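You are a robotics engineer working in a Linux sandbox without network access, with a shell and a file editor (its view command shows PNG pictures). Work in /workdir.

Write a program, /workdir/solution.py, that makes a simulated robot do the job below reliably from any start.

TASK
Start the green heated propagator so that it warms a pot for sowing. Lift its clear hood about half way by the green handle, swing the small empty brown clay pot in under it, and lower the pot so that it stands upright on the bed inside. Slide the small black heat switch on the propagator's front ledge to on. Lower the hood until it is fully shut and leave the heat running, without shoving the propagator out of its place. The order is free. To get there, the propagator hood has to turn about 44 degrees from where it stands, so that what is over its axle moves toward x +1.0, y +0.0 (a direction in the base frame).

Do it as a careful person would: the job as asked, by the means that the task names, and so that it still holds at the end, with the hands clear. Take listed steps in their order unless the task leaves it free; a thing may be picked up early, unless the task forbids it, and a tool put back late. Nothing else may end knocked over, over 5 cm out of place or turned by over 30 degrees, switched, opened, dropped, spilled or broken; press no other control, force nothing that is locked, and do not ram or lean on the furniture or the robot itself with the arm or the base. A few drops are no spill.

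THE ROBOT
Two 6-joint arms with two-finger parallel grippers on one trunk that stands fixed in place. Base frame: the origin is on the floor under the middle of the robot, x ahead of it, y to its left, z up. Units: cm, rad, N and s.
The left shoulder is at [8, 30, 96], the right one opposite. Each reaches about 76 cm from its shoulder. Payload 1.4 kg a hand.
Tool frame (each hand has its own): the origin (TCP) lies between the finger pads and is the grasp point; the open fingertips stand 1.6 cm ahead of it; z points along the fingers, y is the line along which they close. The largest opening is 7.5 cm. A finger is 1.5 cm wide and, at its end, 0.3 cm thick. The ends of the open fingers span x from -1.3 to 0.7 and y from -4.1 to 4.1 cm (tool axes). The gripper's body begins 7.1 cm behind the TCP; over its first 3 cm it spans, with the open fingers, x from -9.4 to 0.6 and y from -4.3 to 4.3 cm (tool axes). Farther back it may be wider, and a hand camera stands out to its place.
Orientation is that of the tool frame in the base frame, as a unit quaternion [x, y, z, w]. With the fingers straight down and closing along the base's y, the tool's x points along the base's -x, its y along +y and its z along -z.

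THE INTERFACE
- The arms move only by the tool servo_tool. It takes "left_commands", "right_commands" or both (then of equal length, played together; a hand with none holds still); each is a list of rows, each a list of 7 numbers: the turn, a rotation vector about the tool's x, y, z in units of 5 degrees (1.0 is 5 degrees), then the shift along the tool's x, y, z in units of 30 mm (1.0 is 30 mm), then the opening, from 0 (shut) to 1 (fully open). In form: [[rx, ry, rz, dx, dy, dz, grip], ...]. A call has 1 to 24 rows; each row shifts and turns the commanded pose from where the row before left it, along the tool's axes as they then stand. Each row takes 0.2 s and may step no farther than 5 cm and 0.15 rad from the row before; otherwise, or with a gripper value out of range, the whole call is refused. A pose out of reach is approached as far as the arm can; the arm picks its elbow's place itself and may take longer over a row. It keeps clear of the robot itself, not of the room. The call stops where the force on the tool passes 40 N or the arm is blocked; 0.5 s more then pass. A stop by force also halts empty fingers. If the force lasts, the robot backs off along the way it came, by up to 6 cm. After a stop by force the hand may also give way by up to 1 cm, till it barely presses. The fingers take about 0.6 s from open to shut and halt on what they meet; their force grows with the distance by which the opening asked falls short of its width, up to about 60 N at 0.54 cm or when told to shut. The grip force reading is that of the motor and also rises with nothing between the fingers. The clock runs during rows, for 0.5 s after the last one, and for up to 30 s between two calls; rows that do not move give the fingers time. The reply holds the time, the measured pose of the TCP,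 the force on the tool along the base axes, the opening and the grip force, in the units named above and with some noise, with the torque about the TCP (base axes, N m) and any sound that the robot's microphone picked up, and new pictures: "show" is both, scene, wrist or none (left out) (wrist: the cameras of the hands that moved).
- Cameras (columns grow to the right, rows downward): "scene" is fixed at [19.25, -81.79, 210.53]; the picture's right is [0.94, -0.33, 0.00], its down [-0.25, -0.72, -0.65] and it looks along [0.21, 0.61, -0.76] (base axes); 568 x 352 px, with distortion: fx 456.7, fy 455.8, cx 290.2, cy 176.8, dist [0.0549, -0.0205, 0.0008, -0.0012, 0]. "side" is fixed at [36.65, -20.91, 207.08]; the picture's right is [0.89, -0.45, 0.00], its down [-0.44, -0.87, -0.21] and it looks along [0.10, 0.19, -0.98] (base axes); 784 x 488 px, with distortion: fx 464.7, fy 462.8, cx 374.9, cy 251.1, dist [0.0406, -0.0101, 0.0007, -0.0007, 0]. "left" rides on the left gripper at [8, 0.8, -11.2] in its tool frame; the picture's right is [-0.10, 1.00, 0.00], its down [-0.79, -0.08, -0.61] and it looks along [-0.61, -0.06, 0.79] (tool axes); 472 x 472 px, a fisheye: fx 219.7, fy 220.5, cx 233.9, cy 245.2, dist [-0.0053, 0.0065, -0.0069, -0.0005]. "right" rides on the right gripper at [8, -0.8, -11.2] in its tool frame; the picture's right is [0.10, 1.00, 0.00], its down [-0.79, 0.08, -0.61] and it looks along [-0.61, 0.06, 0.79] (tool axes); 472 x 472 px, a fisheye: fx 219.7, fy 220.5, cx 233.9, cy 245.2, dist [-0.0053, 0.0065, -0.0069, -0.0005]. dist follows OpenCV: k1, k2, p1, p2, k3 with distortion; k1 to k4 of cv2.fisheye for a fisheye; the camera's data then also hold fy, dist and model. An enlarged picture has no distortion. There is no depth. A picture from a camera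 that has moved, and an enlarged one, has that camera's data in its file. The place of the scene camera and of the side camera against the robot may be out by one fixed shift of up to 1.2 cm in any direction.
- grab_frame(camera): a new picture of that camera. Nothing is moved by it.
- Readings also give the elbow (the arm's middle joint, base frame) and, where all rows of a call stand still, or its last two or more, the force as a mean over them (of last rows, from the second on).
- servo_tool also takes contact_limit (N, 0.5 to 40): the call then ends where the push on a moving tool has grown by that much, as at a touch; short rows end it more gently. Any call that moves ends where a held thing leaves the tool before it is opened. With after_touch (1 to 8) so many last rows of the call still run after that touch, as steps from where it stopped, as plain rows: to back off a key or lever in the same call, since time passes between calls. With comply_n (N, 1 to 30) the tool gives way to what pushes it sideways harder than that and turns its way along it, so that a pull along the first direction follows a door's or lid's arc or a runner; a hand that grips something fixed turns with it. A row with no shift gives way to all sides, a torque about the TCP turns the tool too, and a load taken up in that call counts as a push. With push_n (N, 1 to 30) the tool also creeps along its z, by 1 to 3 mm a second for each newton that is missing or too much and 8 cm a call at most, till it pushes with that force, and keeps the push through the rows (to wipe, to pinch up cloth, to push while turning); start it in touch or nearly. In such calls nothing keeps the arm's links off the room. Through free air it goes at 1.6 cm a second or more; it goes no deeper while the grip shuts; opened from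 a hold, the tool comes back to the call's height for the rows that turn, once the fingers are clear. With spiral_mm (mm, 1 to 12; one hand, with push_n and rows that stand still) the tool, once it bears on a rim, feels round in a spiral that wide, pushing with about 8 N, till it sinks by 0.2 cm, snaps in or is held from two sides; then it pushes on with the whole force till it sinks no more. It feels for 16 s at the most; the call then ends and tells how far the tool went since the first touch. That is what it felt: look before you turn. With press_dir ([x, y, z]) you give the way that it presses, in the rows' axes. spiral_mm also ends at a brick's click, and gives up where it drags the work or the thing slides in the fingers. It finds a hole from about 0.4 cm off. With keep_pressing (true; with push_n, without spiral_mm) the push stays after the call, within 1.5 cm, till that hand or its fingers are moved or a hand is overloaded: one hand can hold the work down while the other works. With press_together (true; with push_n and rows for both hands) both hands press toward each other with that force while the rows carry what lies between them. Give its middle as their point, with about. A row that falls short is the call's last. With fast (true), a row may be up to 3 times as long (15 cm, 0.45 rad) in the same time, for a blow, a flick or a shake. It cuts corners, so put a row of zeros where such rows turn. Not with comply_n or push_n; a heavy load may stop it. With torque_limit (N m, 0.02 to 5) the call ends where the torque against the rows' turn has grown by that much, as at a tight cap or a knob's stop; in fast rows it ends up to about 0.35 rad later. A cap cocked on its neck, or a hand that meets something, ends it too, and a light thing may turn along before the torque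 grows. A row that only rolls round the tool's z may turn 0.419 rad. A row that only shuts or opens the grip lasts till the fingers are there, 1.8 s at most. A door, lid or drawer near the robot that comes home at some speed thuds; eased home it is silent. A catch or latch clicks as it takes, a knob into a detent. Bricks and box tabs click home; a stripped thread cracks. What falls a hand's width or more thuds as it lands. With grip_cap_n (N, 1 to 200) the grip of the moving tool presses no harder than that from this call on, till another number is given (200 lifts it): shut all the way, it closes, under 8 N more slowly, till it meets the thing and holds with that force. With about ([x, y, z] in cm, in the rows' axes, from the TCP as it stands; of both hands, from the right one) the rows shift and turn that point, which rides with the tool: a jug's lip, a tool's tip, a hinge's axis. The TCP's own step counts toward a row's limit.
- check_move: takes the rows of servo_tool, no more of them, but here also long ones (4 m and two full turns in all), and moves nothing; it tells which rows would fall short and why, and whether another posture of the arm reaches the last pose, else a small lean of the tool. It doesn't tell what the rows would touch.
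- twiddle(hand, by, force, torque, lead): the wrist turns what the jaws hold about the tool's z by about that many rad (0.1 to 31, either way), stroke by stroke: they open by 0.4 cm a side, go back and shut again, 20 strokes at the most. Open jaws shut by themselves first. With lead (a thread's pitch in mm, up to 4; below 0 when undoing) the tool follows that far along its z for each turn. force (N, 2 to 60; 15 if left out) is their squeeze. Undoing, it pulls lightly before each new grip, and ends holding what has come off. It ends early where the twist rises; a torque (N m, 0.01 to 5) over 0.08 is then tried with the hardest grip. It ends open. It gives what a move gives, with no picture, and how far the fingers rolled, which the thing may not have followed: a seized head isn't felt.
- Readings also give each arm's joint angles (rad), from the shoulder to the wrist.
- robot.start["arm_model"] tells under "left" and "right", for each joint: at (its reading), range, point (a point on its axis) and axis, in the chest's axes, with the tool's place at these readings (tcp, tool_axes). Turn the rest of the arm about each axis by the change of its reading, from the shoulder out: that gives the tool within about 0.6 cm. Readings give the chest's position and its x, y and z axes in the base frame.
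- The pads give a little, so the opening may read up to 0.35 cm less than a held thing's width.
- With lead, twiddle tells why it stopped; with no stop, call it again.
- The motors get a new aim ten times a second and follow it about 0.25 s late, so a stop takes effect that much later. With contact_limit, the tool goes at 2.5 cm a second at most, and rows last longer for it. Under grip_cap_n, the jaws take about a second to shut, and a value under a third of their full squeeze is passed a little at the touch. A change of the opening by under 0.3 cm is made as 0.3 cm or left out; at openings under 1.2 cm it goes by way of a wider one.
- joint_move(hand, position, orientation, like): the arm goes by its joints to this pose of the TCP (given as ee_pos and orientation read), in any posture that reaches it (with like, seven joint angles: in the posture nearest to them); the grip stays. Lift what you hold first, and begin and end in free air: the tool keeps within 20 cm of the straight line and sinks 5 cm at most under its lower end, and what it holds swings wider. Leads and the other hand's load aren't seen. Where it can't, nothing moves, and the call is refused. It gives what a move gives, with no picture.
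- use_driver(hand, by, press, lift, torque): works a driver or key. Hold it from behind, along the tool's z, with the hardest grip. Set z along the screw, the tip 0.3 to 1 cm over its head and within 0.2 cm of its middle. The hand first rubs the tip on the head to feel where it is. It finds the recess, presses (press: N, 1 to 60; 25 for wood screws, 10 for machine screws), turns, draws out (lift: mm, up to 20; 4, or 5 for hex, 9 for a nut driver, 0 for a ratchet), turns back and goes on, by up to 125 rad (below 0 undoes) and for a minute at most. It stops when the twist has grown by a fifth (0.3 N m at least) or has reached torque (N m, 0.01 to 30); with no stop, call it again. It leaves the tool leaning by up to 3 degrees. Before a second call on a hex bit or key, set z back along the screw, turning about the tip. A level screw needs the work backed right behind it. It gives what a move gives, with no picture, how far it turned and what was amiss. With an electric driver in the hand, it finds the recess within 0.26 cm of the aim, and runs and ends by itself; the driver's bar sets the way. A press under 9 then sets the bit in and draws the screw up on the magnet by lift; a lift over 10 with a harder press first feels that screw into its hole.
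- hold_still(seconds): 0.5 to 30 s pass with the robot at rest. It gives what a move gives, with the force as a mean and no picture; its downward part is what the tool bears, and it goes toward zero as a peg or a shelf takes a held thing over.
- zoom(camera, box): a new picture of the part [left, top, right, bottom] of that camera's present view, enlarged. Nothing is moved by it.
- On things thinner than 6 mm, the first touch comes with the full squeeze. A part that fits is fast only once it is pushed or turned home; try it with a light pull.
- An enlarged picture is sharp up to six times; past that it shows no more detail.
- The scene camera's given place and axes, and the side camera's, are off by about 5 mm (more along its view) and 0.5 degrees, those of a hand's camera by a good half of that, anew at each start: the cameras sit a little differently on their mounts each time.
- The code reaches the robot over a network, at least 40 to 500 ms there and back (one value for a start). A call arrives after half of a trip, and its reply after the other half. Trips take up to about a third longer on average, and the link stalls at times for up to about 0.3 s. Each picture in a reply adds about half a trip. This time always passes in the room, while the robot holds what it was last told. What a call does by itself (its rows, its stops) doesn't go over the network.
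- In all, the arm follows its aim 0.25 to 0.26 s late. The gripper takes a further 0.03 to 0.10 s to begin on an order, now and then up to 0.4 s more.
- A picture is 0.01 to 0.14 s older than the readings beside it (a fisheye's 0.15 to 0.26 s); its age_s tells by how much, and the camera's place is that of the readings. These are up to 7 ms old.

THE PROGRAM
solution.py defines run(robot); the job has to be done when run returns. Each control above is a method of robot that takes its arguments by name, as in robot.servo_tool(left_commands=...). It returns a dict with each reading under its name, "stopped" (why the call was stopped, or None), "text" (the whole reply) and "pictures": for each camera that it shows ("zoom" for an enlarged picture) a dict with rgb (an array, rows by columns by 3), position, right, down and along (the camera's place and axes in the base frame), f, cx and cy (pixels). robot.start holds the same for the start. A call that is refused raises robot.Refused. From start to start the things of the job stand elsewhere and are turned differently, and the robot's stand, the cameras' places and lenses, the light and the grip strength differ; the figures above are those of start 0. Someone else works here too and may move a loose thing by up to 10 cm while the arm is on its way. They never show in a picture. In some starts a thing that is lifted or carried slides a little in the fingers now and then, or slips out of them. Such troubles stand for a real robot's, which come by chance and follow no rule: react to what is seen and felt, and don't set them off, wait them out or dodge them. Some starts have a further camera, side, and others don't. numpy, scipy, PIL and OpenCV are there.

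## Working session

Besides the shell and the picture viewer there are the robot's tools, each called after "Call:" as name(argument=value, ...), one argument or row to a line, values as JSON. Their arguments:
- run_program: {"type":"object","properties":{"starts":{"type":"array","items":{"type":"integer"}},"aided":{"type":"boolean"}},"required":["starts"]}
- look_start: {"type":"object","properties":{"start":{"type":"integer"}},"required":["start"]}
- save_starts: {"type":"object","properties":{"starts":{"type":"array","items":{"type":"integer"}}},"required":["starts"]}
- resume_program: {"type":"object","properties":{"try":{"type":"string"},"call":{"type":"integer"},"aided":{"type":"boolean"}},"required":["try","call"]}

Start 0 reads:
t: 0.0
left_ee_pos: [39.76, 29.73, 88.47]
left_orientation: [0.005, 1.0, -0.003, 0.002]
left_force: [0.1, -0.2, 0.6]
left_moment: [-0.01, -0.04, 0.04]
left_grip_width: 7.5
left_gripper_force: 0.0
left_joint angles: [0.005, 0.466, 0.0, 1.628, 1.044, 1.564, -0.005]
left_elbow: [19.91, 29.9, 119.57]
right_ee_pos: [39.62, -29.82, 88.41]
right_orientation: [-0.004, 1.0, 0.003, -0.001]
right_force: [-0.1, 0.5, 0.4]
right_moment: [0.01, -0.01, 0.02]
right_grip_width: 7.5
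right_gripper_force: 0.0
right_joint angles: [0.003, 0.468, 0.0, 1.63, 1.045, 1.566, -0.005]
right_elbow: [19.92, -30.0, 119.61]
chest position: [0.02, -0.01, 96.0]
chest axes: [[1.0, 0.0, 0.0], [0.0, 1.0, 0.0], [0.0, 0.0, 1.0]]
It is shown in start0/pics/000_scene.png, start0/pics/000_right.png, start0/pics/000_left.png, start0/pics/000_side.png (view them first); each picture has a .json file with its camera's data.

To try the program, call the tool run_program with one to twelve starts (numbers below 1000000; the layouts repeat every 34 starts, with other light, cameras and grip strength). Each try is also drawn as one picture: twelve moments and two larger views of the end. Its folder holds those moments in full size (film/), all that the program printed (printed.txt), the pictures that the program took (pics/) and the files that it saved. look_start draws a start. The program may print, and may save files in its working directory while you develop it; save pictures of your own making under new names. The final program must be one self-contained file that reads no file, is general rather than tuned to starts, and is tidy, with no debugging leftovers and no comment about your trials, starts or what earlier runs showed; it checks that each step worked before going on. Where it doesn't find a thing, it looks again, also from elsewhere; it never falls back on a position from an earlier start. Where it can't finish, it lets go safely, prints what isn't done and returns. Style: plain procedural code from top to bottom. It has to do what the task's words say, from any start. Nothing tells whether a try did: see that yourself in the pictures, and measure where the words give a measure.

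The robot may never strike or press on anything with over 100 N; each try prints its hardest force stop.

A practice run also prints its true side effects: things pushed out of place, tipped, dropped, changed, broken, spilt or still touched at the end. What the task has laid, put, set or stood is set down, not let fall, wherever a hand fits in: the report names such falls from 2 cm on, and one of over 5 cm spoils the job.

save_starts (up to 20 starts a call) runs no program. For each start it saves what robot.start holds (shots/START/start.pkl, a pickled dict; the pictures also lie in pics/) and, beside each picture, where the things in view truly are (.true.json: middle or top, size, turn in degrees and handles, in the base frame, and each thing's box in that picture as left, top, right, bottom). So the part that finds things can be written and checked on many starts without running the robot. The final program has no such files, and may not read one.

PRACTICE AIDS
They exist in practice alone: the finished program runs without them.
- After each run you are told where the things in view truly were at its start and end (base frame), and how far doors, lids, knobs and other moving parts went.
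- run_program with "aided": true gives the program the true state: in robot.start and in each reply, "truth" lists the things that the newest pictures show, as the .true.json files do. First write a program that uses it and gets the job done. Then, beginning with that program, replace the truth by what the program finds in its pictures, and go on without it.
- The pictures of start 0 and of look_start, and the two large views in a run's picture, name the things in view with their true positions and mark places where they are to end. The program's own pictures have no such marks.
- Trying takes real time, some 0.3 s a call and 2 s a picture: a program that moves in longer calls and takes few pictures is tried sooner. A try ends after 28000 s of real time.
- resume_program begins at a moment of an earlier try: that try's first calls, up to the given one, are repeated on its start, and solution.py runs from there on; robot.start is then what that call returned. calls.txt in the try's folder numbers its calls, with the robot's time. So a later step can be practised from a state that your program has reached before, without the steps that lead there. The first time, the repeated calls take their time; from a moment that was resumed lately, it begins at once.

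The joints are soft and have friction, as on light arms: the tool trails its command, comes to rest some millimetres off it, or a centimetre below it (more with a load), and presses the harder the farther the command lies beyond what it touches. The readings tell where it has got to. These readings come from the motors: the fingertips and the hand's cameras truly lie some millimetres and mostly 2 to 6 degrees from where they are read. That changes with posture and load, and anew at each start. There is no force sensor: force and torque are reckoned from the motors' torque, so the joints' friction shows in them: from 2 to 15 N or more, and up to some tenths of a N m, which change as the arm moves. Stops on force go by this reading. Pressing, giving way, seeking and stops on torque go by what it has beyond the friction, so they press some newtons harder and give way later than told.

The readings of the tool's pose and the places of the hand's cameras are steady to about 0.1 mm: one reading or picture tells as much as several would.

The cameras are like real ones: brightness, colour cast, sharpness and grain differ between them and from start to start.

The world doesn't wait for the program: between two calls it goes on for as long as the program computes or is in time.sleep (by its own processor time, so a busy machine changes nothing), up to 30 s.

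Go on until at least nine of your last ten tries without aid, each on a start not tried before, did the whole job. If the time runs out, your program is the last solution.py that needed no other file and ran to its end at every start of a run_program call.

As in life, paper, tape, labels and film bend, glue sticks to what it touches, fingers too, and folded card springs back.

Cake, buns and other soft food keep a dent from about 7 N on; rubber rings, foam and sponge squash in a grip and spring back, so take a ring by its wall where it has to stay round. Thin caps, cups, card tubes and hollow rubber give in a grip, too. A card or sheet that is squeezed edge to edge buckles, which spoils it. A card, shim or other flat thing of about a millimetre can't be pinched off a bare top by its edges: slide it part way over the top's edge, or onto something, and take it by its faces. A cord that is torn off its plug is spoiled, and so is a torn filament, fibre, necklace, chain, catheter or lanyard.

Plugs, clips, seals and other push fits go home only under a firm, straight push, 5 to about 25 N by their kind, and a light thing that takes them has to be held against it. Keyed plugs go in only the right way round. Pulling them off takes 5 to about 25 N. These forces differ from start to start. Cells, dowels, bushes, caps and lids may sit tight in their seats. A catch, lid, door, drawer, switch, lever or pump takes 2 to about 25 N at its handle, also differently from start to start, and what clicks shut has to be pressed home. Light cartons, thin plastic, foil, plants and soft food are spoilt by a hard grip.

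```bash
cd /workdir && ls -laR . | head -50 && for f in start0/pics/*.json; do echo $f; cat $f; echo; done; nproc; python3 -c "import cv2, scipy, numpy; print(cv2.__version__, scipy.__version__, numpy.__version__)"
```

```text
.:
total 16
drwxr-xr-x  4 agent agent 4096 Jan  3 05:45 .
drwxr-xr-x 22 root  root  4096 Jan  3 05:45 ..
drwxr-xr-x  2 agent agent 4096 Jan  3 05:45 pics
drwxr-xr-x  3 agent agent 4096 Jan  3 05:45 start0

./pics:
total 8
drwxr-xr-x 2 agent agent 4096 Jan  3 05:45 .
drwxr-xr-x 4 agent agent 4096 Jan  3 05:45 ..

./start0:
total 12
drwxr-xr-x 3 agent agent 4096 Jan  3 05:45 .
drwxr-xr-x 4 agent agent 4096 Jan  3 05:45 ..
drwxr-xr-x 2 agent agent 4096 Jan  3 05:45 pics

./start0/pics:
total 1532
drwxr-xr-x 2 agent agent   4096 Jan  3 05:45 .
drwxr-xr-x 3 agent agent   4096 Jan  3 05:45 ..
-rw-r--r-- 1 agent agent    273 Jan  1  1970 000_left.json
-rw-r--r-- 1 agent agent 329454 Jan  1  1970 000_left.png
-rw-r--r-- 1 agent agent    274 Jan  1  1970 000_right.json
-rw-r--r-- 1 agent agent 306498 Jan  1  1970 000_right.png
-rw-r--r-- 1 agent agent    276 Jan  1  1970 000_scene.json
-rw-r--r-- 1 agent agent 304775 Jan  1  1970 000_scene.png
-rw-r--r-- 1 agent agent    276 Jan  1  1970 000_side.json
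-rw-r--r-- 1 agent agent 597737 Jan  1  1970 000_side.png
start0/pics/000_left.json
{"position": [31.82, 30.69, 99.72], "right": [0.1071, 0.9942, -0.0064], "down": [0.7844, -0.0806, 0.615], "along": [0.611, -0.0709, -0.7884], "f": 219.7, "cx": 233.9, "cy": 245.2, "fy": 220.5, "dist": [-0.0053, 0.0065, -0.0069, -0.0005], "model": "fisheye", "age_s": 0.237}
start0/pics/000_right.json
{"position": [31.63, -30.73, 99.58], "right": [-0.1082, 0.9941, 0.0068], "down": [0.7876, 0.0814, 0.6108], "along": [0.6067, 0.0714, -0.7917], "f": 219.7, "cx": 233.9, "cy": 245.2, "fy": 220.5, "dist": [-0.0053, 0.0065, -0.0069, -0.0005], "model": "fisheye", "age_s": 0.192}
start0/pics/000_scene.json
{"position": [19.25, -81.79, 210.53], "right": [0.9444, -0.3289, 0.0], "down": [-0.2507, -0.7198, -0.6473], "along": [0.2129, 0.6113, -0.7622], "f": 456.7, "cx": 290.2, "cy": 176.8, "fy": 455.8, "dist": [0.0549, -0.0205, 0.0008, -0.0012, 0], "model": "radial", "age_s": 0.106}
start0/pics/000_side.json
{"position": [36.65, -20.91, 207.08], "right": [0.8913, -0.4534, 0.0], "down": [-0.4429, -0.8706, -0.2141], "along": [0.0971, 0.1908, -0.9768], "f": 464.7, "cx": 374.9, "cy": 251.1, "fy": 462.8, "dist": [0.0406, -0.0101, 0.0007, -0.0007, 0], "model": "radial", "age_s": 0.119}
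2
4.12.0 1.16.1 2.3.5
```

View /workdir/start0/pics/000_scene.png

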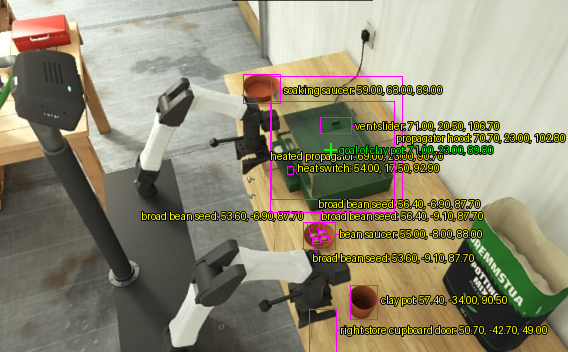

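View /workdir/start0/pics/000_side.png

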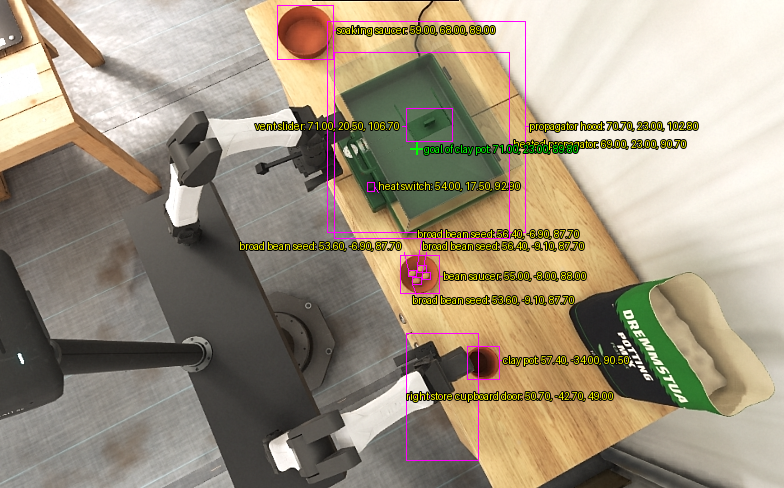

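View /workdir/start0/pics/000_left.png

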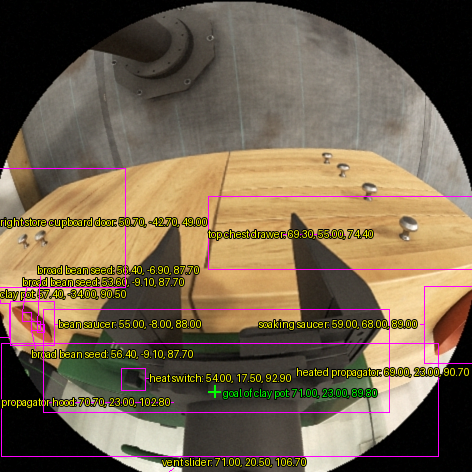

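View /workdir/start0/pics/000_right.png

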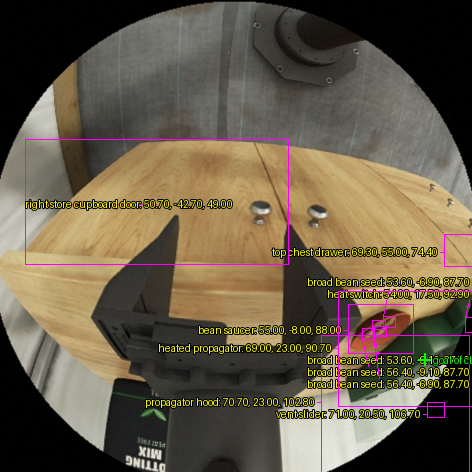

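Call:
save_starts(
  starts=[0,1,2,3,4,5,6,7,8,9,10,11,12,13,14,15,16,17,18,19],
)

```text
shots/0: start.pkl, pics/000_scene.true.json, pics/000_right.true.json, pics/000_left.true.json, pics/000_side.true.json
shots/1: start.pkl, pics/000_scene.true.json, pics/000_right.true.json, pics/000_left.true.json, pics/000_side.true.json
shots/2: start.pkl, pics/000_scene.true.json, pics/000_right.true.json, pics/000_left.true.json, pics/000_side.true.json
shots/3: start.pkl, pics/000_scene.true.json, pics/000_right.true.json, pics/000_left.true.json, pics/000_side.true.json
shots/4: start.pkl, pics/000_scene.true.json, pics/000_right.true.json, pics/000_left.true.json, pics/000_side.true.json
shots/5: start.pkl, pics/000_scene.true.json, pics/000_right.true.json, pics/000_left.true.json, pics/000_side.true.json
shots/6: start.pkl, pics/000_scene.true.json, pics/000_right.true.json, pics/000_left.true.json, pics/000_side.true.json
shots/7: start.pkl, pics/000_scene.true.json, pics/000_right.true.json, pics/000_left.true.json, pics/000_side.true.json
shots/8: start.pkl, pics/000_scene.true.json, pics/000_right.true.json, pics/000_left.true.json, pics/000_side.true.json
shots/9: start.pkl, pics/000_scene.true.json, pics/000_right.true.json, pics/000_left.true.json, pics/000_side.true.json
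shots/10: start.pkl, pics/000_scene.true.json, pics/000_right.true.json, pics/000_left.true.json, pics/000_side.true.json
shots/11: start.pkl, pics/000_scene.true.json, pics/000_right.true.json, pics/000_left.true.json, pics/000_side.true.json
shots/12: start.pkl, pics/000_scene.true.json, pics/000_right.true.json, pics/000_left.true.json, pics/000_side.true.json
shots/13: start.pkl, pics/000_scene.true.json, pics/000_right.true.json, pics/000_left.true.json, pics/000_side.true.json
shots/14: start.pkl, pics/000_scene.true.json, pics/000_right.true.json, pics/000_left.true.json, pics/000_side.true.json
shots/15: start.pkl, pics/000_scene.true.json, pics/000_right.true.json, pics/000_left.true.json, pics/000_side.true.json
shots/16: start.pkl, pics/000_scene.true.json, pics/000_right.true.json, pics/000_left.true.json, pics/000_side.true.json
shots/17: start.pkl, pics/000_scene.true.json, pics/000_right.true.json, pics/000_left.true.json, pics/000_side.true.json
shots/18: start.pkl, pics/000_scene.true.json, pics/000_right.true.json, pics/000_left.true.json, pics/000_side.true.json
shots/19: start.pkl, pics/000_scene.true.json, pics/000_right.true.json, pics/000_left.true.json, pics/000_side.true.json
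```

```bash
cd /workdir && ls shots/0 shots/0/pics; cat shots/0/pics/000_side.true.json; python3 -c "
import pickle
d=pickle.load(open('shots/0/start.pkl','rb'))
for k,v in d.items():
    if k!='pictures': print(k,':',v)
for k,v in d['pictures'].items(): print(k,{a:(b if a!='rgb' else b.shape) for a,b in v.items()})
"
```

```text
shots/0:
pics
start.pkl

shots/0/pics:
000_left.json
000_left.png
000_left.true.json
000_right.json
000_right.png
000_right.true.json
000_scene.json
000_scene.png
000_scene.true.json
000_side.json
000_side.png
000_side.true.json
{"time_s": 0.0, "things": [{"name": "propagator hood", "centre": [70.7, 23.0, 102.8], "handles": [[52.8, 23.0, 101.0]], "moves": "turns", "axis": [0.0, 1.0, 0.0], "pivot": [86.4, 23.0, 94.6], "now": -0.0, "shut_open": [0.0, 100.0], "box": [327, 21, 525, 232]}, {"name": "clay pot", "centre": [57.4, -34.0, 90.5], "size": [7.6, 7.4, 7.0], "yaw": 144.0, "tilt": 0, "foot_top_z": [87.0, 94.0], "box": [467, 346, 499, 379]}, {"name": "propagator bed", "top": [71.0, 23.0, 89.8], "size": [27.6, 39.6], "yaw": 0.0}, {"name": "heat switch", "centre": [54.0, 17.5, 92.9], "handles": [[54.0, 17.5, 93.2]], "moves": "slides", "axis": [0.0, -1.0, 0.0], "now": 0.0, "shut_open": [0.0, 1.4], "box": [367, 182, 374, 191]}, {"name": "broad bean seed", "centre": [53.6, -9.1, 87.7], "size": [2.4, 1.5, 0.7], "yaw": -13.0, "tilt": 0, "foot_top_z": [87.4, 88.1], "box": [412, 277, 421, 284]}, {"name": "broad bean seed", "centre": [56.4, -9.1, 87.7], "size": [2.4, 1.5, 0.7], "yaw": 2.0, "tilt": 0, "foot_top_z": [87.4, 88.1], "box": [422, 272, 430, 279]}, {"name": "bean saucer", "centre": [55.0, -8.0, 88.0], "size": [10.0, 9.8, 2.1], "yaw": 0.0, "tilt": 0, "foot_top_z": [87.0, 89.1], "box": [400, 255, 439, 293]}, {"name": "broad bean seed", "centre":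 [53.6, -6.9, 87.7], "size": [2.4, 1.5, 0.7], "yaw": 3.0, "tilt": 0, "foot_top_z": [87.4, 88.1], "box": [408, 270, 416, 276]}, {"name": "broad bean seed", "centre": [56.4, -6.9, 87.7], "size": [2.4, 1.5, 0.7], "yaw": -12.0, "tilt": 0, "foot_top_z": [87.4, 88.1], "box": [417, 265, 426, 272]}, {"name": "heated propagator", "centre": [69.0, 23.0, 90.7], "size": [34.0, 42.0, 7.5], "yaw": 0.0, "tilt": 0, "foot_top_z": [87.0, 94.5], "box": [334, 52, 509, 238]}, {"name": "vent slider", "centre": [71.0, 20.5, 106.7], "handles": [[71.0, 20.5, 107.6]], "moves": "slides", "axis": [0.0, 1.0, 0.0], "now": 0.0, "shut_open": [0.0, 4.8], "box": [406, 108, 452, 141]}, {"name": "top chest drawer", "centre": [69.3, 55.0, 74.4], "handles": [[47.4, 55.0, 76.1]], "moves": "slides", "axis": [-1.0, 0.0, 0.0], "now": 0.0, "shut_open": [0.0, 44.5]}, {"name": "right store cupboard door", "centre": [50.7, -42.7, 49.0], "handles": [[47.4, -24.8, 70.7]], "moves": "turns", "axis": [0.0, 0.0, 1.0], "pivot": [49.8, -65.0, 49.0], "now": 0.0, "shut_open": [0.0, 108.0], "box": [406, 333, 478, 460]}, {"name": "soaking saucer", "centre": [59.0, 68.0, 89.0], "size": [15.6, 15.2, 4.1], "yaw": 0.0, "tilt": 0, "foot_top_z": [87.0, 91.1], "box": [277, 5, 333, 59]}]}stopped : None
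text : t: 0.0
left_ee_pos: [39.76, 29.73, 88.47]
left_orientation: [0.005, 1.0, -0.003, 0.002]
left_force: [0.1, -0.2, 0.6]
left_moment: [-0.01, -0.04, 0.04]
left_grip_width: 7.5
left_gripper_force: 0.0
left_joint angles: [0.005, 0.466, 0.0, 1.628, 1.044, 1.564, -0.005]
left_elbow: [19.91, 29.9, 119.57]
right_ee_pos: [39.62, -29.82, 88.41]
right_orientation: [-0.004, 1.0, 0.003, -0.001]
right_force: [-0.1, 0.5, 0.4]
right_moment: [0.01, -0.01, 0.02]
right_grip_width: 7.5
right_gripper_force: 0.0
right_joint angles: [0.003, 0.468, 0.0, 1.63, 1.045, 1.566, -0.005]
right_elbow: [19.92, -30.0, 119.61]
chest position: [0.02, -0.01, 96.0]
chest axes: [[1.0, 0.0, 0.0], [0.0, 1.0, 0.0], [0.0, 0.0, 1.0]]
t : 0.0
left_ee_pos : [39.76, 29.73, 88.47]
left_orientation : [0.005, 1.0, -0.003, 0.002]
left_force : [0.1, -0.2, 0.6]
left_moment : [-0.01, -0.04, 0.04]
left_grip_width : 7.5
left_gripper_force : 0.0
left_joint angles : [0.005, 0.466, 0.0, 1.628, 1.044, 1.564, -0.005]
left_elbow : [19.91, 29.9, 119.57]
right_ee_pos : [39.62, -29.82, 88.41]
right_orientation : [-0.004, 1.0, 0.003, -0.001]
right_force : [-0.1, 0.5, 0.4]
right_moment : [0.01, -0.01, 0.02]
right_grip_width : 7.5
right_gripper_force : 0.0
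right_joint angles : [0.003, 0.468, 0.0, 1.63, 1.045, 1.566, -0.005]
right_elbow : [19.92, -30.0, 119.61]
chest position : [0.02, -0.01, 96.0]
chest axes : [[1.0, 0.0, 0.0], [0.0, 1.0, 0.0], [0.0, 0.0, 1.0]]
arm_model : {'left': {'at': [0.00541, 0.46635, 0.0, 1.62804, 1.04423, 1.56364, -0.00541], 'range': [[-2.58309, 3.01942], [-1.53589, 2.05949], [0.0, 0.0], [0.03491, 3.05433], [-1.53589, 1.53589], [0.03491, 3.10669], [-2.05949, 2.05949]], 'point': [[6.0, 30.0, -4.09], [8.0, 29.99, 0.0], [8.0, 29.99, 0.0], [19.87, 29.92, 23.58], [44.09, 29.79, 16.53], [48.06, 29.77, 9.14], [44.12, 29.77, 5.6]], 'axis': [[0.0, 0.0, -1.0], [0.0055, 1.0, 0.0], [0.0, 0.0, 0.0], [0.0055, 1.0, 0.0], [0.0055, 1.0, 0.0], [1.0, -0.0055, 0.003], [-0.003, 0.0072, 1.0]], 'slides': [False, False, False, False, False, False, False], 'tcp': [39.76, 29.72, -7.52], 'tool_axes': [[-0.9999, 0.0109, -0.0031], [0.0109, 0.9999, -0.0072], [0.003, -0.0072, -1.0]]}, 'right': {'at': [0.00332, 0.46757, 0.0, 1.63031, 1.04632, 1.56469, -0.00611], 'range': [[-2.58309, 3.01942], [-1.53589, 2.05949], [0.0, 0.0], [0.03491, 3.05433], [-1.53589, 1.53589], [0.03491, 3.10669], [-2.05949, 2.05949]], 'point': [[6.0, -30.0, -4.09], [8.0, -29.99, 0.0], [8.0, -29.99, 0.0], [19.9, -29.95, 23.57], [44.09, -29.87, 16.43], [48.02, -29.86, 9.01], [44.06, -29.85, 5.5]], 'axis': [[0.0, 0.0, 1.0], [-0.0033, 1.0, 0.0], [0.0, 0.0, 0.0], [-0.0033, 1.0, 0.0], [-0.0033, 1.0, 0.0], [-1.0, -0.0033, 0.0026], [-0.0027, 0.0061, -1.0]], 'slides': [False, False, False, False, False, False, False], 'tcp': [39.63, -29.82, -7.59], 'tool_axes': [[-1.0, -0.0093, 0.0026], [-0.0093, 0.9999, 0.0061], [-0.0027, 0.0061, -1.0]]}}
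scene {'position': array([ 19.25, -81.79, 210.53]), 'right': array([ 0.9444, -0.3289,  0.    ]), 'down': array([-0.2507, -0.7198, -0.6473]), 'along': array([ 0.2129,  0.6113, -0.7622]), 'f': 456.7, 'cx': 290.2, 'cy': 176.8, 'fy': 455.8, 'dist': array([ 0.0549, -0.0205,  0.0008, -0.0012,  0.    ]), 'model': 'radial', 'age_s': 0.106, 'rgb': (352, 568, 3)}
right {'position': array([ 31.63, -30.73,  99.58]), 'right': array([-0.1082,  0.9941,  0.0068]), 'down': array([0.7876, 0.0814, 0.6108]), 'along': array([ 0.6067,  0.0714, -0.7917]), 'f': 219.7, 'cx': 233.9, 'cy': 245.2, 'fy': 220.5, 'dist': array([-0.0053,  0.0065, -0.0069, -0.0005]), 'model': 'fisheye', 'age_s': 0.192, 'rgb': (472, 472, 3)}
left {'position': array([31.82, 30.69, 99.72]), 'right': array([ 0.1071,  0.9942, -0.0064]), 'down': array([ 0.7844, -0.0806,  0.615 ]), 'along': array([ 0.611 , -0.0709, -0.7884]), 'f': 219.7, 'cx': 233.9, 'cy': 245.2, 'fy': 220.5, 'dist': array([-0.0053,  0.0065, -0.0069, -0.0005]), 'model': 'fisheye', 'age_s': 0.237, 'rgb': (472, 472, 3)}
side {'position': array([ 36.65, -20.91, 207.08]), 'right': array([ 0.8913, -0.4534,  0.    ]), 'down': array([-0.4429, -0.8706, -0.2141]), 'along': array([ 0.0971,  0.1908, -0.9768]), 'f': 464.7, 'cx': 374.9, 'cy': 251.1, 'fy': 462.8, 'dist': array([ 0.0406, -0.0101,  0.0007, -0.0007,  0.    ]), 'model': 'radial', 'age_s': 0.119, 'rgb': (488, 784, 3)}
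```

Call:
save_starts(
  starts=[20,21,22,23,24,25,26,27,28,29,30,31,32,33,34,35,36,37,38,39],
)

```text
shots/20: start.pkl, pics/000_scene.true.json, pics/000_right.true.json, pics/000_left.true.json, pics/000_side.true.json
shots/21: start.pkl, pics/000_scene.true.json, pics/000_right.true.json, pics/000_left.true.json, pics/000_side.true.json
shots/22: start.pkl, pics/000_scene.true.json, pics/000_right.true.json, pics/000_left.true.json, pics/000_side.true.json
shots/23: start.pkl, pics/000_scene.true.json, pics/000_right.true.json, pics/000_left.true.json, pics/000_side.true.json
shots/24: start.pkl, pics/000_scene.true.json, pics/000_right.true.json, pics/000_left.true.json, pics/000_side.true.json
shots/25: start.pkl, pics/000_scene.true.json, pics/000_right.true.json, pics/000_left.true.json, pics/000_side.true.json
shots/26: start.pkl, pics/000_scene.true.json, pics/000_right.true.json, pics/000_left.true.json, pics/000_side.true.json
shots/27: start.pkl, pics/000_scene.true.json, pics/000_right.true.json, pics/000_left.true.json, pics/000_side.true.json
shots/28: start.pkl, pics/000_scene.true.json, pics/000_right.true.json, pics/000_left.true.json, pics/000_side.true.json
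shots/29: start.pkl, pics/000_scene.true.json, pics/000_right.true.json, pics/000_left.true.json, pics/000_side.true.json
shots/30: start.pkl, pics/000_scene.true.json, pics/000_right.true.json, pics/000_left.true.json, pics/000_side.true.json
shots/31: start.pkl, pics/000_scene.true.json, pics/000_right.true.json, pics/000_left.true.json, pics/000_side.true.json
shots/32: start.pkl, pics/000_scene.true.json, pics/000_right.true.json, pics/000_left.true.json, pics/000_side.true.json
shots/33: start.pkl, pics/000_scene.true.json, pics/000_right.true.json, pics/000_left.true.json, pics/000_side.true.json
shots/34: start.pkl, pics/000_scene.true.json, pics/000_right.true.json, pics/000_left.true.json, pics/000_side.true.json
shots/35: start.pkl, pics/000_scene.true.json, pics/000_right.true.json, pics/000_left.true.json, pics/000_side.true.json
shots/36: start.pkl, pics/000_scene.true.json, pics/000_right.true.json, pics/000_left.true.json, pics/000_side.true.json
shots/37: start.pkl, pics/000_scene.true.json, pics/000_right.true.json, pics/000_left.true.json, pics/000_side.true.json
shots/38: start.pkl, pics/000_scene.true.json, pics/000_right.true.json, pics/000_left.true.json, pics/000_side.true.json
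shots/39: start.pkl, pics/000_scene.true.json, pics/000_right.true.json, pics/000_left.true.json, pics/000_side.true.json
```

```bash
cd /workdir && cat > tab.py <<'E'
import json,glob,pickle,numpy as np,os
def truth(s):
    T={}
    for f in glob.glob(f'shots/{s}/pics/*.true.json'):
        for t in json.load(open(f))['things']: T.setdefault(t['name'],t)
    return T
if __name__=='__main__':
  for s in sorted(map(int,os.listdir('shots'))):
    T=truth(s); d=pickle.load(open(f'shots/{s}/start.pkl','rb'))
    g=lambda n,k:T.get(n,{}).get(k)
    print(s,'prop',g('heated propagator','centre'),g('heated propagator','size'),g('heated propagator','yaw'),'hood',g('propagator hood','handles'),g('propagator hood','pivot'),g('propagator hood','now'),'sw',g('heat switch','handles'),g('heat switch','axis'),g('heat switch','shut_open'),'pot',g('clay pot','centre'),g('clay pot','size'),list(d['pictures']))
E
python3 tab.py
```

```text
0 prop [69.0, 23.0, 90.7] [34.0, 42.0, 7.5] 0.0 hood [[52.8, 23.0, 101.0]] [86.4, 23.0, 94.6] -0.0 sw [[54.0, 17.5, 93.2]] [0.0, -1.0, 0.0] [0.0, 1.4] pot [57.4, -34.0, 90.5] [7.6, 7.4, 7.0] ['scene', 'right', 'left', 'side']
1 prop [69.0, 28.0, 90.7] [34.0, 42.0, 7.5] 0.0 hood [[52.8, 28.0, 101.0]] [86.4, 28.0, 94.6] -0.0 sw [[54.0, 22.5, 93.2]] [0.0, -1.0, 0.0] [0.0, 1.4] pot [57.7, -30.7, 90.5] [7.6, 7.4, 7.0] ['scene', 'right', 'left', 'side']
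2 prop [69.0, 23.0, 90.7] [34.0, 42.0, 7.5] 0.0 hood [[52.8, 23.0, 101.0]] [86.4, 23.0, 94.6] -0.0 sw [[54.0, 17.5, 93.2]] [0.0, -1.0, 0.0] [0.0, 1.4] pot [54.7, -26.8, 90.5] [7.6, 7.4, 7.0] ['scene', 'right', 'left', 'side']
3 prop [69.0, 23.0, 90.7] [34.0, 42.0, 7.5] 0.0 hood [[52.8, 23.0, 101.0]] [86.4, 23.0, 94.6] -0.0 sw [[54.0, 17.5, 93.2]] [0.0, -1.0, 0.0] [0.0, 1.4] pot [67.4, -34.2, 90.5] [7.6, 7.4, 7.0] ['scene', 'right', 'left', 'side']
4 prop [69.0, 23.0, 90.7] [34.0, 42.0, 7.5] 0.0 hood [[52.8, 23.0, 101.0]] [86.4, 23.0, 94.6] -0.0 sw [[54.0, 17.5, 93.2]] [0.0, -1.0, 0.0] [0.0, 1.4] pot [54.3, -37.1, 90.5] [7.6, 7.4, 7.0] ['scene', 'right', 'left', 'side']
5 prop [69.0, 23.0, 90.7] [34.0, 42.0, 7.5] 0.0 hood [[52.8, 23.0, 101.0]] [86.4, 23.0, 94.6] -0.0 sw [[54.0, 17.5, 93.2]] [0.0, -1.0, 0.0] [0.0, 1.4] pot [50.8, -33.7, 90.5] [7.6, 7.4, 7.0] ['scene', 'right', 'left', 'side']
6 prop [69.0, 23.0, 90.7] [34.0, 42.0, 7.5] 0.0 hood [[52.8, 23.0, 101.0]] [86.4, 23.0, 94.6] -0.0 sw [[54.0, 17.5, 93.2]] [0.0, -1.0, 0.0] [0.0, 1.4] pot [57.3, -32.4, 90.5] [7.6, 7.4, 7.0] ['scene', 'right', 'left', 'side']
7 prop [69.0, 23.0, 90.7] [34.0, 42.0, 7.5] 0.0 hood [[52.8, 23.0, 101.0]] [86.4, 23.0, 94.6] -0.0 sw [[54.0, 17.5, 93.2]] [0.0, -1.0, 0.0] [0.0, 1.4] pot [59.1, -30.6, 90.5] [7.6, 7.4, 7.0] ['scene', 'right', 'left', 'side']
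8 prop [69.0, 18.0, 90.7] [34.0, 42.0, 7.5] 0.0 hood [[52.8, 18.0, 101.0]] [86.4, 18.0, 94.6] -0.0 sw [[54.0, 12.5, 93.2]] [0.0, -1.0, 0.0] [0.0, 1.4] pot [63.3, -47.3, 90.5] [7.6, 7.4, 7.0] ['scene', 'right', 'left', 'side']
9 prop [69.0, 18.0, 90.7] [34.0, 42.0, 7.5] 0.0 hood [[52.8, 18.0, 101.0]] [86.4, 18.0, 94.6] -0.0 sw [[54.0, 12.5, 93.2]] [0.0, -1.0, 0.0] [0.0, 1.4] pot [60.9, -44.0, 90.5] [7.6, 7.4, 7.0] ['scene', 'right', 'left', 'side']
10 prop [69.0, 33.0, 90.7] [34.0, 42.0, 7.5] 0.0 hood [[52.8, 33.0, 101.0]] [86.4, 33.0, 94.6] -0.0 sw [[54.0, 27.5, 93.2]] [0.0, -1.0, 0.0] [0.0, 1.4] pot [55.7, -27.8, 90.5] [7.6, 7.4, 7.0] ['scene', 'right', 'left', 'side']
11 prop [69.0, 28.0, 90.7] [34.0, 42.0, 7.5] 0.0 hood [[52.8, 28.0, 101.0]] [86.4, 28.0, 94.6] -0.0 sw [[54.0, 22.5, 93.2]] [0.0, -1.0, 0.0] [0.0, 1.4] pot [58.3, -31.1, 90.5] [7.6, 7.4, 7.0] ['scene', 'right', 'left', 'side']
12 prop [69.0, 23.0, 90.7] [34.0, 42.0, 7.5] 0.0 hood [[52.8, 23.0, 101.0]] [86.4, 23.0, 94.6] -0.0 sw [[54.0, 17.5, 93.2]] [0.0, -1.0, 0.0] [0.0, 1.4] pot [52.8, -42.2, 90.5] [7.6, 7.4, 7.0] ['scene', 'right', 'left', 'side']
13 prop [69.0, 23.0, 90.7] [34.0, 42.0, 7.5] 0.0 hood [[52.8, 23.0, 101.0]] [86.4, 23.0, 94.6] -0.0 sw [[54.0, 17.5, 93.2]] [0.0, -1.0, 0.0] [0.0, 1.4] pot [68.8, -30.0, 90.5] [7.6, 7.4, 7.0] ['scene', 'right', 'left', 'side']
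14 prop [69.0, 18.0, 90.7] [34.0, 42.0, 7.5] 0.0 hood [[52.8, 18.0, 101.0]] [86.4, 18.0, 94.6] -0.0 sw [[54.0, 12.5, 93.2]] [0.0, -1.0, 0.0] [0.0, 1.4] pot [60.6, -43.1, 90.5] [7.6, 7.4, 7.0] ['scene', 'right', 'left', 'side']
15 prop [69.0, 28.0, 90.7] [34.0, 42.0, 7.5] 0.0 hood [[52.8, 28.0, 101.0]] [86.4, 28.0, 94.6] -0.0 sw [[54.0, 22.5, 93.2]] [0.0, -1.0, 0.0] [0.0, 1.4] pot [65.3, -33.0, 90.5] [7.6, 7.4, 7.0] ['scene', 'right', 'left', 'side']
16 prop [69.0, 28.0, 90.7] [34.0, 42.0, 7.5] 0.0 hood [[52.8, 28.0, 101.0]] [86.4, 28.0, 94.6] -0.0 sw [[54.0, 22.5, 93.2]] [0.0, -1.0, 0.0] [0.0, 1.4] pot [53.3, -28.6, 90.5] [7.6, 7.4, 7.0] ['scene', 'right', 'left', 'side']
17 prop [69.0, 23.0, 90.7] [34.0, 42.0, 7.5] 0.0 hood [[52.8, 23.0, 101.0]] [86.4, 23.0, 94.6] -0.0 sw [[54.0, 17.5, 93.2]] [0.0, -1.0, 0.0] [0.0, 1.4] pot [65.3, -21.5, 90.5] [7.6, 7.4, 7.0] ['scene', 'right', 'left', 'side']
18 prop [69.0, 23.0, 90.7] [34.0, 42.0, 7.5] 0.0 hood [[52.8, 23.0, 101.0]] [86.4, 23.0, 94.6] -0.0 sw [[54.0, 17.5, 93.2]] [0.0, -1.0, 0.0] [0.0, 1.4] pot [59.2, -23.9, 90.5] [7.6, 7.4, 7.0] ['scene', 'right', 'left', 'side']
19 prop [69.0, 18.0, 90.7] [34.0, 42.0, 7.5] 0.0 hood [[52.8, 18.0, 101.0]] [86.4, 18.0, 94.6] -0.0 sw [[54.0, 12.5, 93.2]] [0.0, -1.0, 0.0] [0.0, 1.4] pot [56.1, -40.5, 90.5] [7.6, 7.4, 7.0] ['scene', 'right', 'left', 'side']
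20 prop [69.0, 23.0, 90.7] [34.0, 42.0, 7.5] 0.0 hood [[52.8, 23.0, 101.0]] [86.4, 23.0, 94.6] -0.0 sw [[54.0, 17.5, 93.2]] [0.0, -1.0, 0.0] [0.0, 1.4] pot [58.2, -32.2, 90.5] [7.6, 7.4, 7.0] ['scene', 'right', 'left', 'side']
21 prop [69.0, 18.0, 90.7] [34.0, 42.0, 7.5] 0.0 hood [[52.8, 18.0, 101.0]] [86.4, 18.0, 94.6] -0.0 sw [[54.0, 12.5, 93.2]] [0.0, -1.0, 0.0] [0.0, 1.4] pot [64.5, -33.7, 90.5] [7.6, 7.4, 7.0] ['scene', 'right', 'left', 'side']
22 prop [69.0, 23.0, 90.7] [34.0, 42.0, 7.5] 0.0 hood [[52.8, 23.0, 101.0]] [86.4, 23.0, 94.6] -0.0 sw [[54.0, 17.5, 93.2]] [0.0, -1.0, 0.0] [0.0, 1.4] pot [53.1, -42.3, 90.5] [7.6, 7.4, 7.0] ['scene', 'right', 'left', 'side']
23 prop [69.0, 28.0, 90.7] [34.0, 42.0, 7.5] 0.0 hood [[52.8, 28.0, 101.0]] [86.4, 28.0, 94.6] -0.0 sw [[54.0, 22.5, 93.2]] [0.0, -1.0, 0.0] [0.0, 1.4] pot [57.4, -20.0, 90.5] [7.6, 7.4, 7.0] ['scene', 'right', 'left', 'side']
24 prop [69.0, 18.0, 90.7] [34.0, 42.0, 7.5] 0.0 hood [[52.8, 18.0, 101.0]] [86.4, 18.0, 94.6] -0.0 sw [[54.0, 12.5, 93.2]] [0.0, -1.0, 0.0] [0.0, 1.4] pot [61.9, -51.4, 90.5] [7.6, 7.4, 7.0] ['scene', 'right', 'left', 'side']
25 prop [69.0, 23.0, 90.7] [34.0, 42.0, 7.5] 0.0 hood [[52.8, 23.0, 101.0]] [86.4, 23.0, 94.6] -0.0 sw [[54.0, 17.5, 93.2]] [0.0, -1.0, 0.0] [0.0, 1.4] pot [54.1, -35.4, 90.5] [7.6, 7.4, 7.0] ['scene', 'right', 'left', 'side']
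26 prop [69.0, 23.0, 90.7] [34.0, 42.0, 7.5] 0.0 hood [[52.8, 23.0, 101.0]] [86.4, 23.0, 94.6] -0.0 sw [[54.0, 17.5, 93.2]] [0.0, -1.0, 0.0] [0.0, 1.4] pot [63.9, -38.6, 90.5] [7.6, 7.4, 7.0] ['scene', 'right', 'left', 'side']
27 prop [69.0, 23.0, 90.7] [34.0, 42.0, 7.5] 0.0 hood [[52.8, 23.0, 101.0]] [86.4, 23.0, 94.6] -0.0 sw [[54.0, 17.5, 93.2]] [0.0, -1.0, 0.0] [0.0, 1.4] pot [54.4, -44.9, 90.5] [7.6, 7.4, 7.0] ['scene', 'right', 'left', 'side']
28 prop [69.0, 23.0, 90.7] [34.0, 42.0, 7.5] 0.0 hood [[52.8, 23.0, 101.0]] [86.4, 23.0, 94.6] -0.0 sw [[54.0, 17.5, 93.2]] [0.0, -1.0, 0.0] [0.0, 1.4] pot [68.9, -36.3, 90.5] [7.6, 7.4, 7.0] ['scene', 'right', 'left', 'side']
29 prop [69.0, 18.0, 90.7] [34.0, 42.0, 7.5] 0.0 hood [[52.8, 18.0, 101.0]] [86.4, 18.0, 94.6] -0.0 sw [[54.0, 12.5, 93.2]] [0.0, -1.0, 0.0] [0.0, 1.4] pot [53.9, -37.1, 90.5] [7.6, 7.4, 7.0] ['scene', 'right', 'left', 'side']
30 prop [69.0, 23.0, 90.7] [34.0, 42.0, 7.5] 0.0 hood [[52.8, 23.0, 101.0]] [86.4, 23.0, 94.6] -0.0 sw [[54.0, 17.5, 93.2]] [0.0, -1.0, 0.0] [0.0, 1.4] pot [62.3, -46.4, 90.5] [7.6, 7.4, 7.0] ['scene', 'right', 'left', 'side']
31 prop [69.0, 18.0, 90.7] [34.0, 42.0, 7.5] 0.0 hood [[52.8, 18.0, 101.0]] [86.4, 18.0, 94.6] -0.0 sw [[54.0, 12.5, 93.2]] [0.0, -1.0, 0.0] [0.0, 1.4] pot [68.3, -26.5, 90.5] [7.6, 7.4, 7.0] ['scene', 'right', 'left', 'side']
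32 prop [69.0, 23.0, 90.7] [34.0, 42.0, 7.5] 0.0 hood [[52.8, 23.0, 101.0]] [86.4, 23.0, 94.6] -0.0 sw [[54.0, 17.5, 93.2]] [0.0, -1.0, 0.0] [0.0, 1.4] pot [56.4, -44.5, 90.5] [7.6, 7.4, 7.0] ['scene', 'right', 'left', 'side']
33 prop [69.0, 23.0, 90.7] [34.0, 42.0, 7.5] 0.0 hood [[52.8, 23.0, 101.0]] [86.4, 23.0, 94.6] -0.0 sw [[54.0, 17.5, 93.2]] [0.0, -1.0, 0.0] [0.0, 1.4] pot [65.1, -44.2, 90.5] [7.6, 7.4, 7.0] ['scene', 'right', 'left', 'side']
34 prop [69.0, 23.0, 90.7] [34.0, 42.0, 7.5] 0.0 hood [[52.8, 23.0, 101.0]] [86.4, 23.0, 94.6] -0.0 sw [[54.0, 17.5, 93.2]] [0.0, -1.0, 0.0] [0.0, 1.4] pot [57.4, -34.0, 90.5] [7.6, 7.4, 7.0] ['scene', 'right', 'left', 'side']
35 prop [69.0, 28.0, 90.7] [34.0, 42.0, 7.5] 0.0 hood [[52.8, 28.0, 101.0]] [86.4, 28.0, 94.6] -0.0 sw [[54.0, 22.5, 93.2]] [0.0, -1.0, 0.0] [0.0, 1.4] pot [57.7, -30.7, 90.5] [7.6, 7.4, 7.0] ['scene', 'right', 'left', 'side']
36 prop [69.0, 23.0, 90.7] [34.0, 42.0, 7.5] 0.0 hood [[52.8, 23.0, 101.0]] [86.4, 23.0, 94.6] -0.0 sw [[54.0, 17.5, 93.2]] [0.0, -1.0, 0.0] [0.0, 1.4] pot [54.7, -26.8, 90.5] [7.6, 7.4, 7.0] ['scene', 'right', 'left', 'side']
37 prop [69.0, 23.0, 90.7] [34.0, 42.0, 7.5] 0.0 hood [[52.8, 23.0, 101.0]] [86.4, 23.0, 94.6] -0.0 sw [[54.0, 17.5, 93.2]] [0.0, -1.0, 0.0] [0.0, 1.4] pot [67.4, -34.2, 90.5] [7.6, 7.4, 7.0] ['scene', 'right', 'left', 'side']
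38 prop [69.0, 23.0, 90.7] [34.0, 42.0, 7.5] 0.0 hood [[52.8, 23.0, 101.0]] [86.4, 23.0, 94.6] -0.0 sw [[54.0, 17.5, 93.2]] [0.0, -1.0, 0.0] [0.0, 1.4] pot [54.3, -37.1, 90.5] [7.6, 7.4, 7.0] ['scene', 'right', 'left', 'side']
39 prop [69.0, 23.0, 90.7] [34.0, 42.0, 7.5] 0.0 hood [[52.8, 23.0, 101.0]] [86.4, 23.0, 94.6] -0.0 sw [[54.0, 17.5, 93.2]] [0.0, -1.0, 0.0] [0.0, 1.4] pot [50.8, -33.7, 90.5] [7.6, 7.4, 7.0] ['scene', 'right', 'left', 'side']
```

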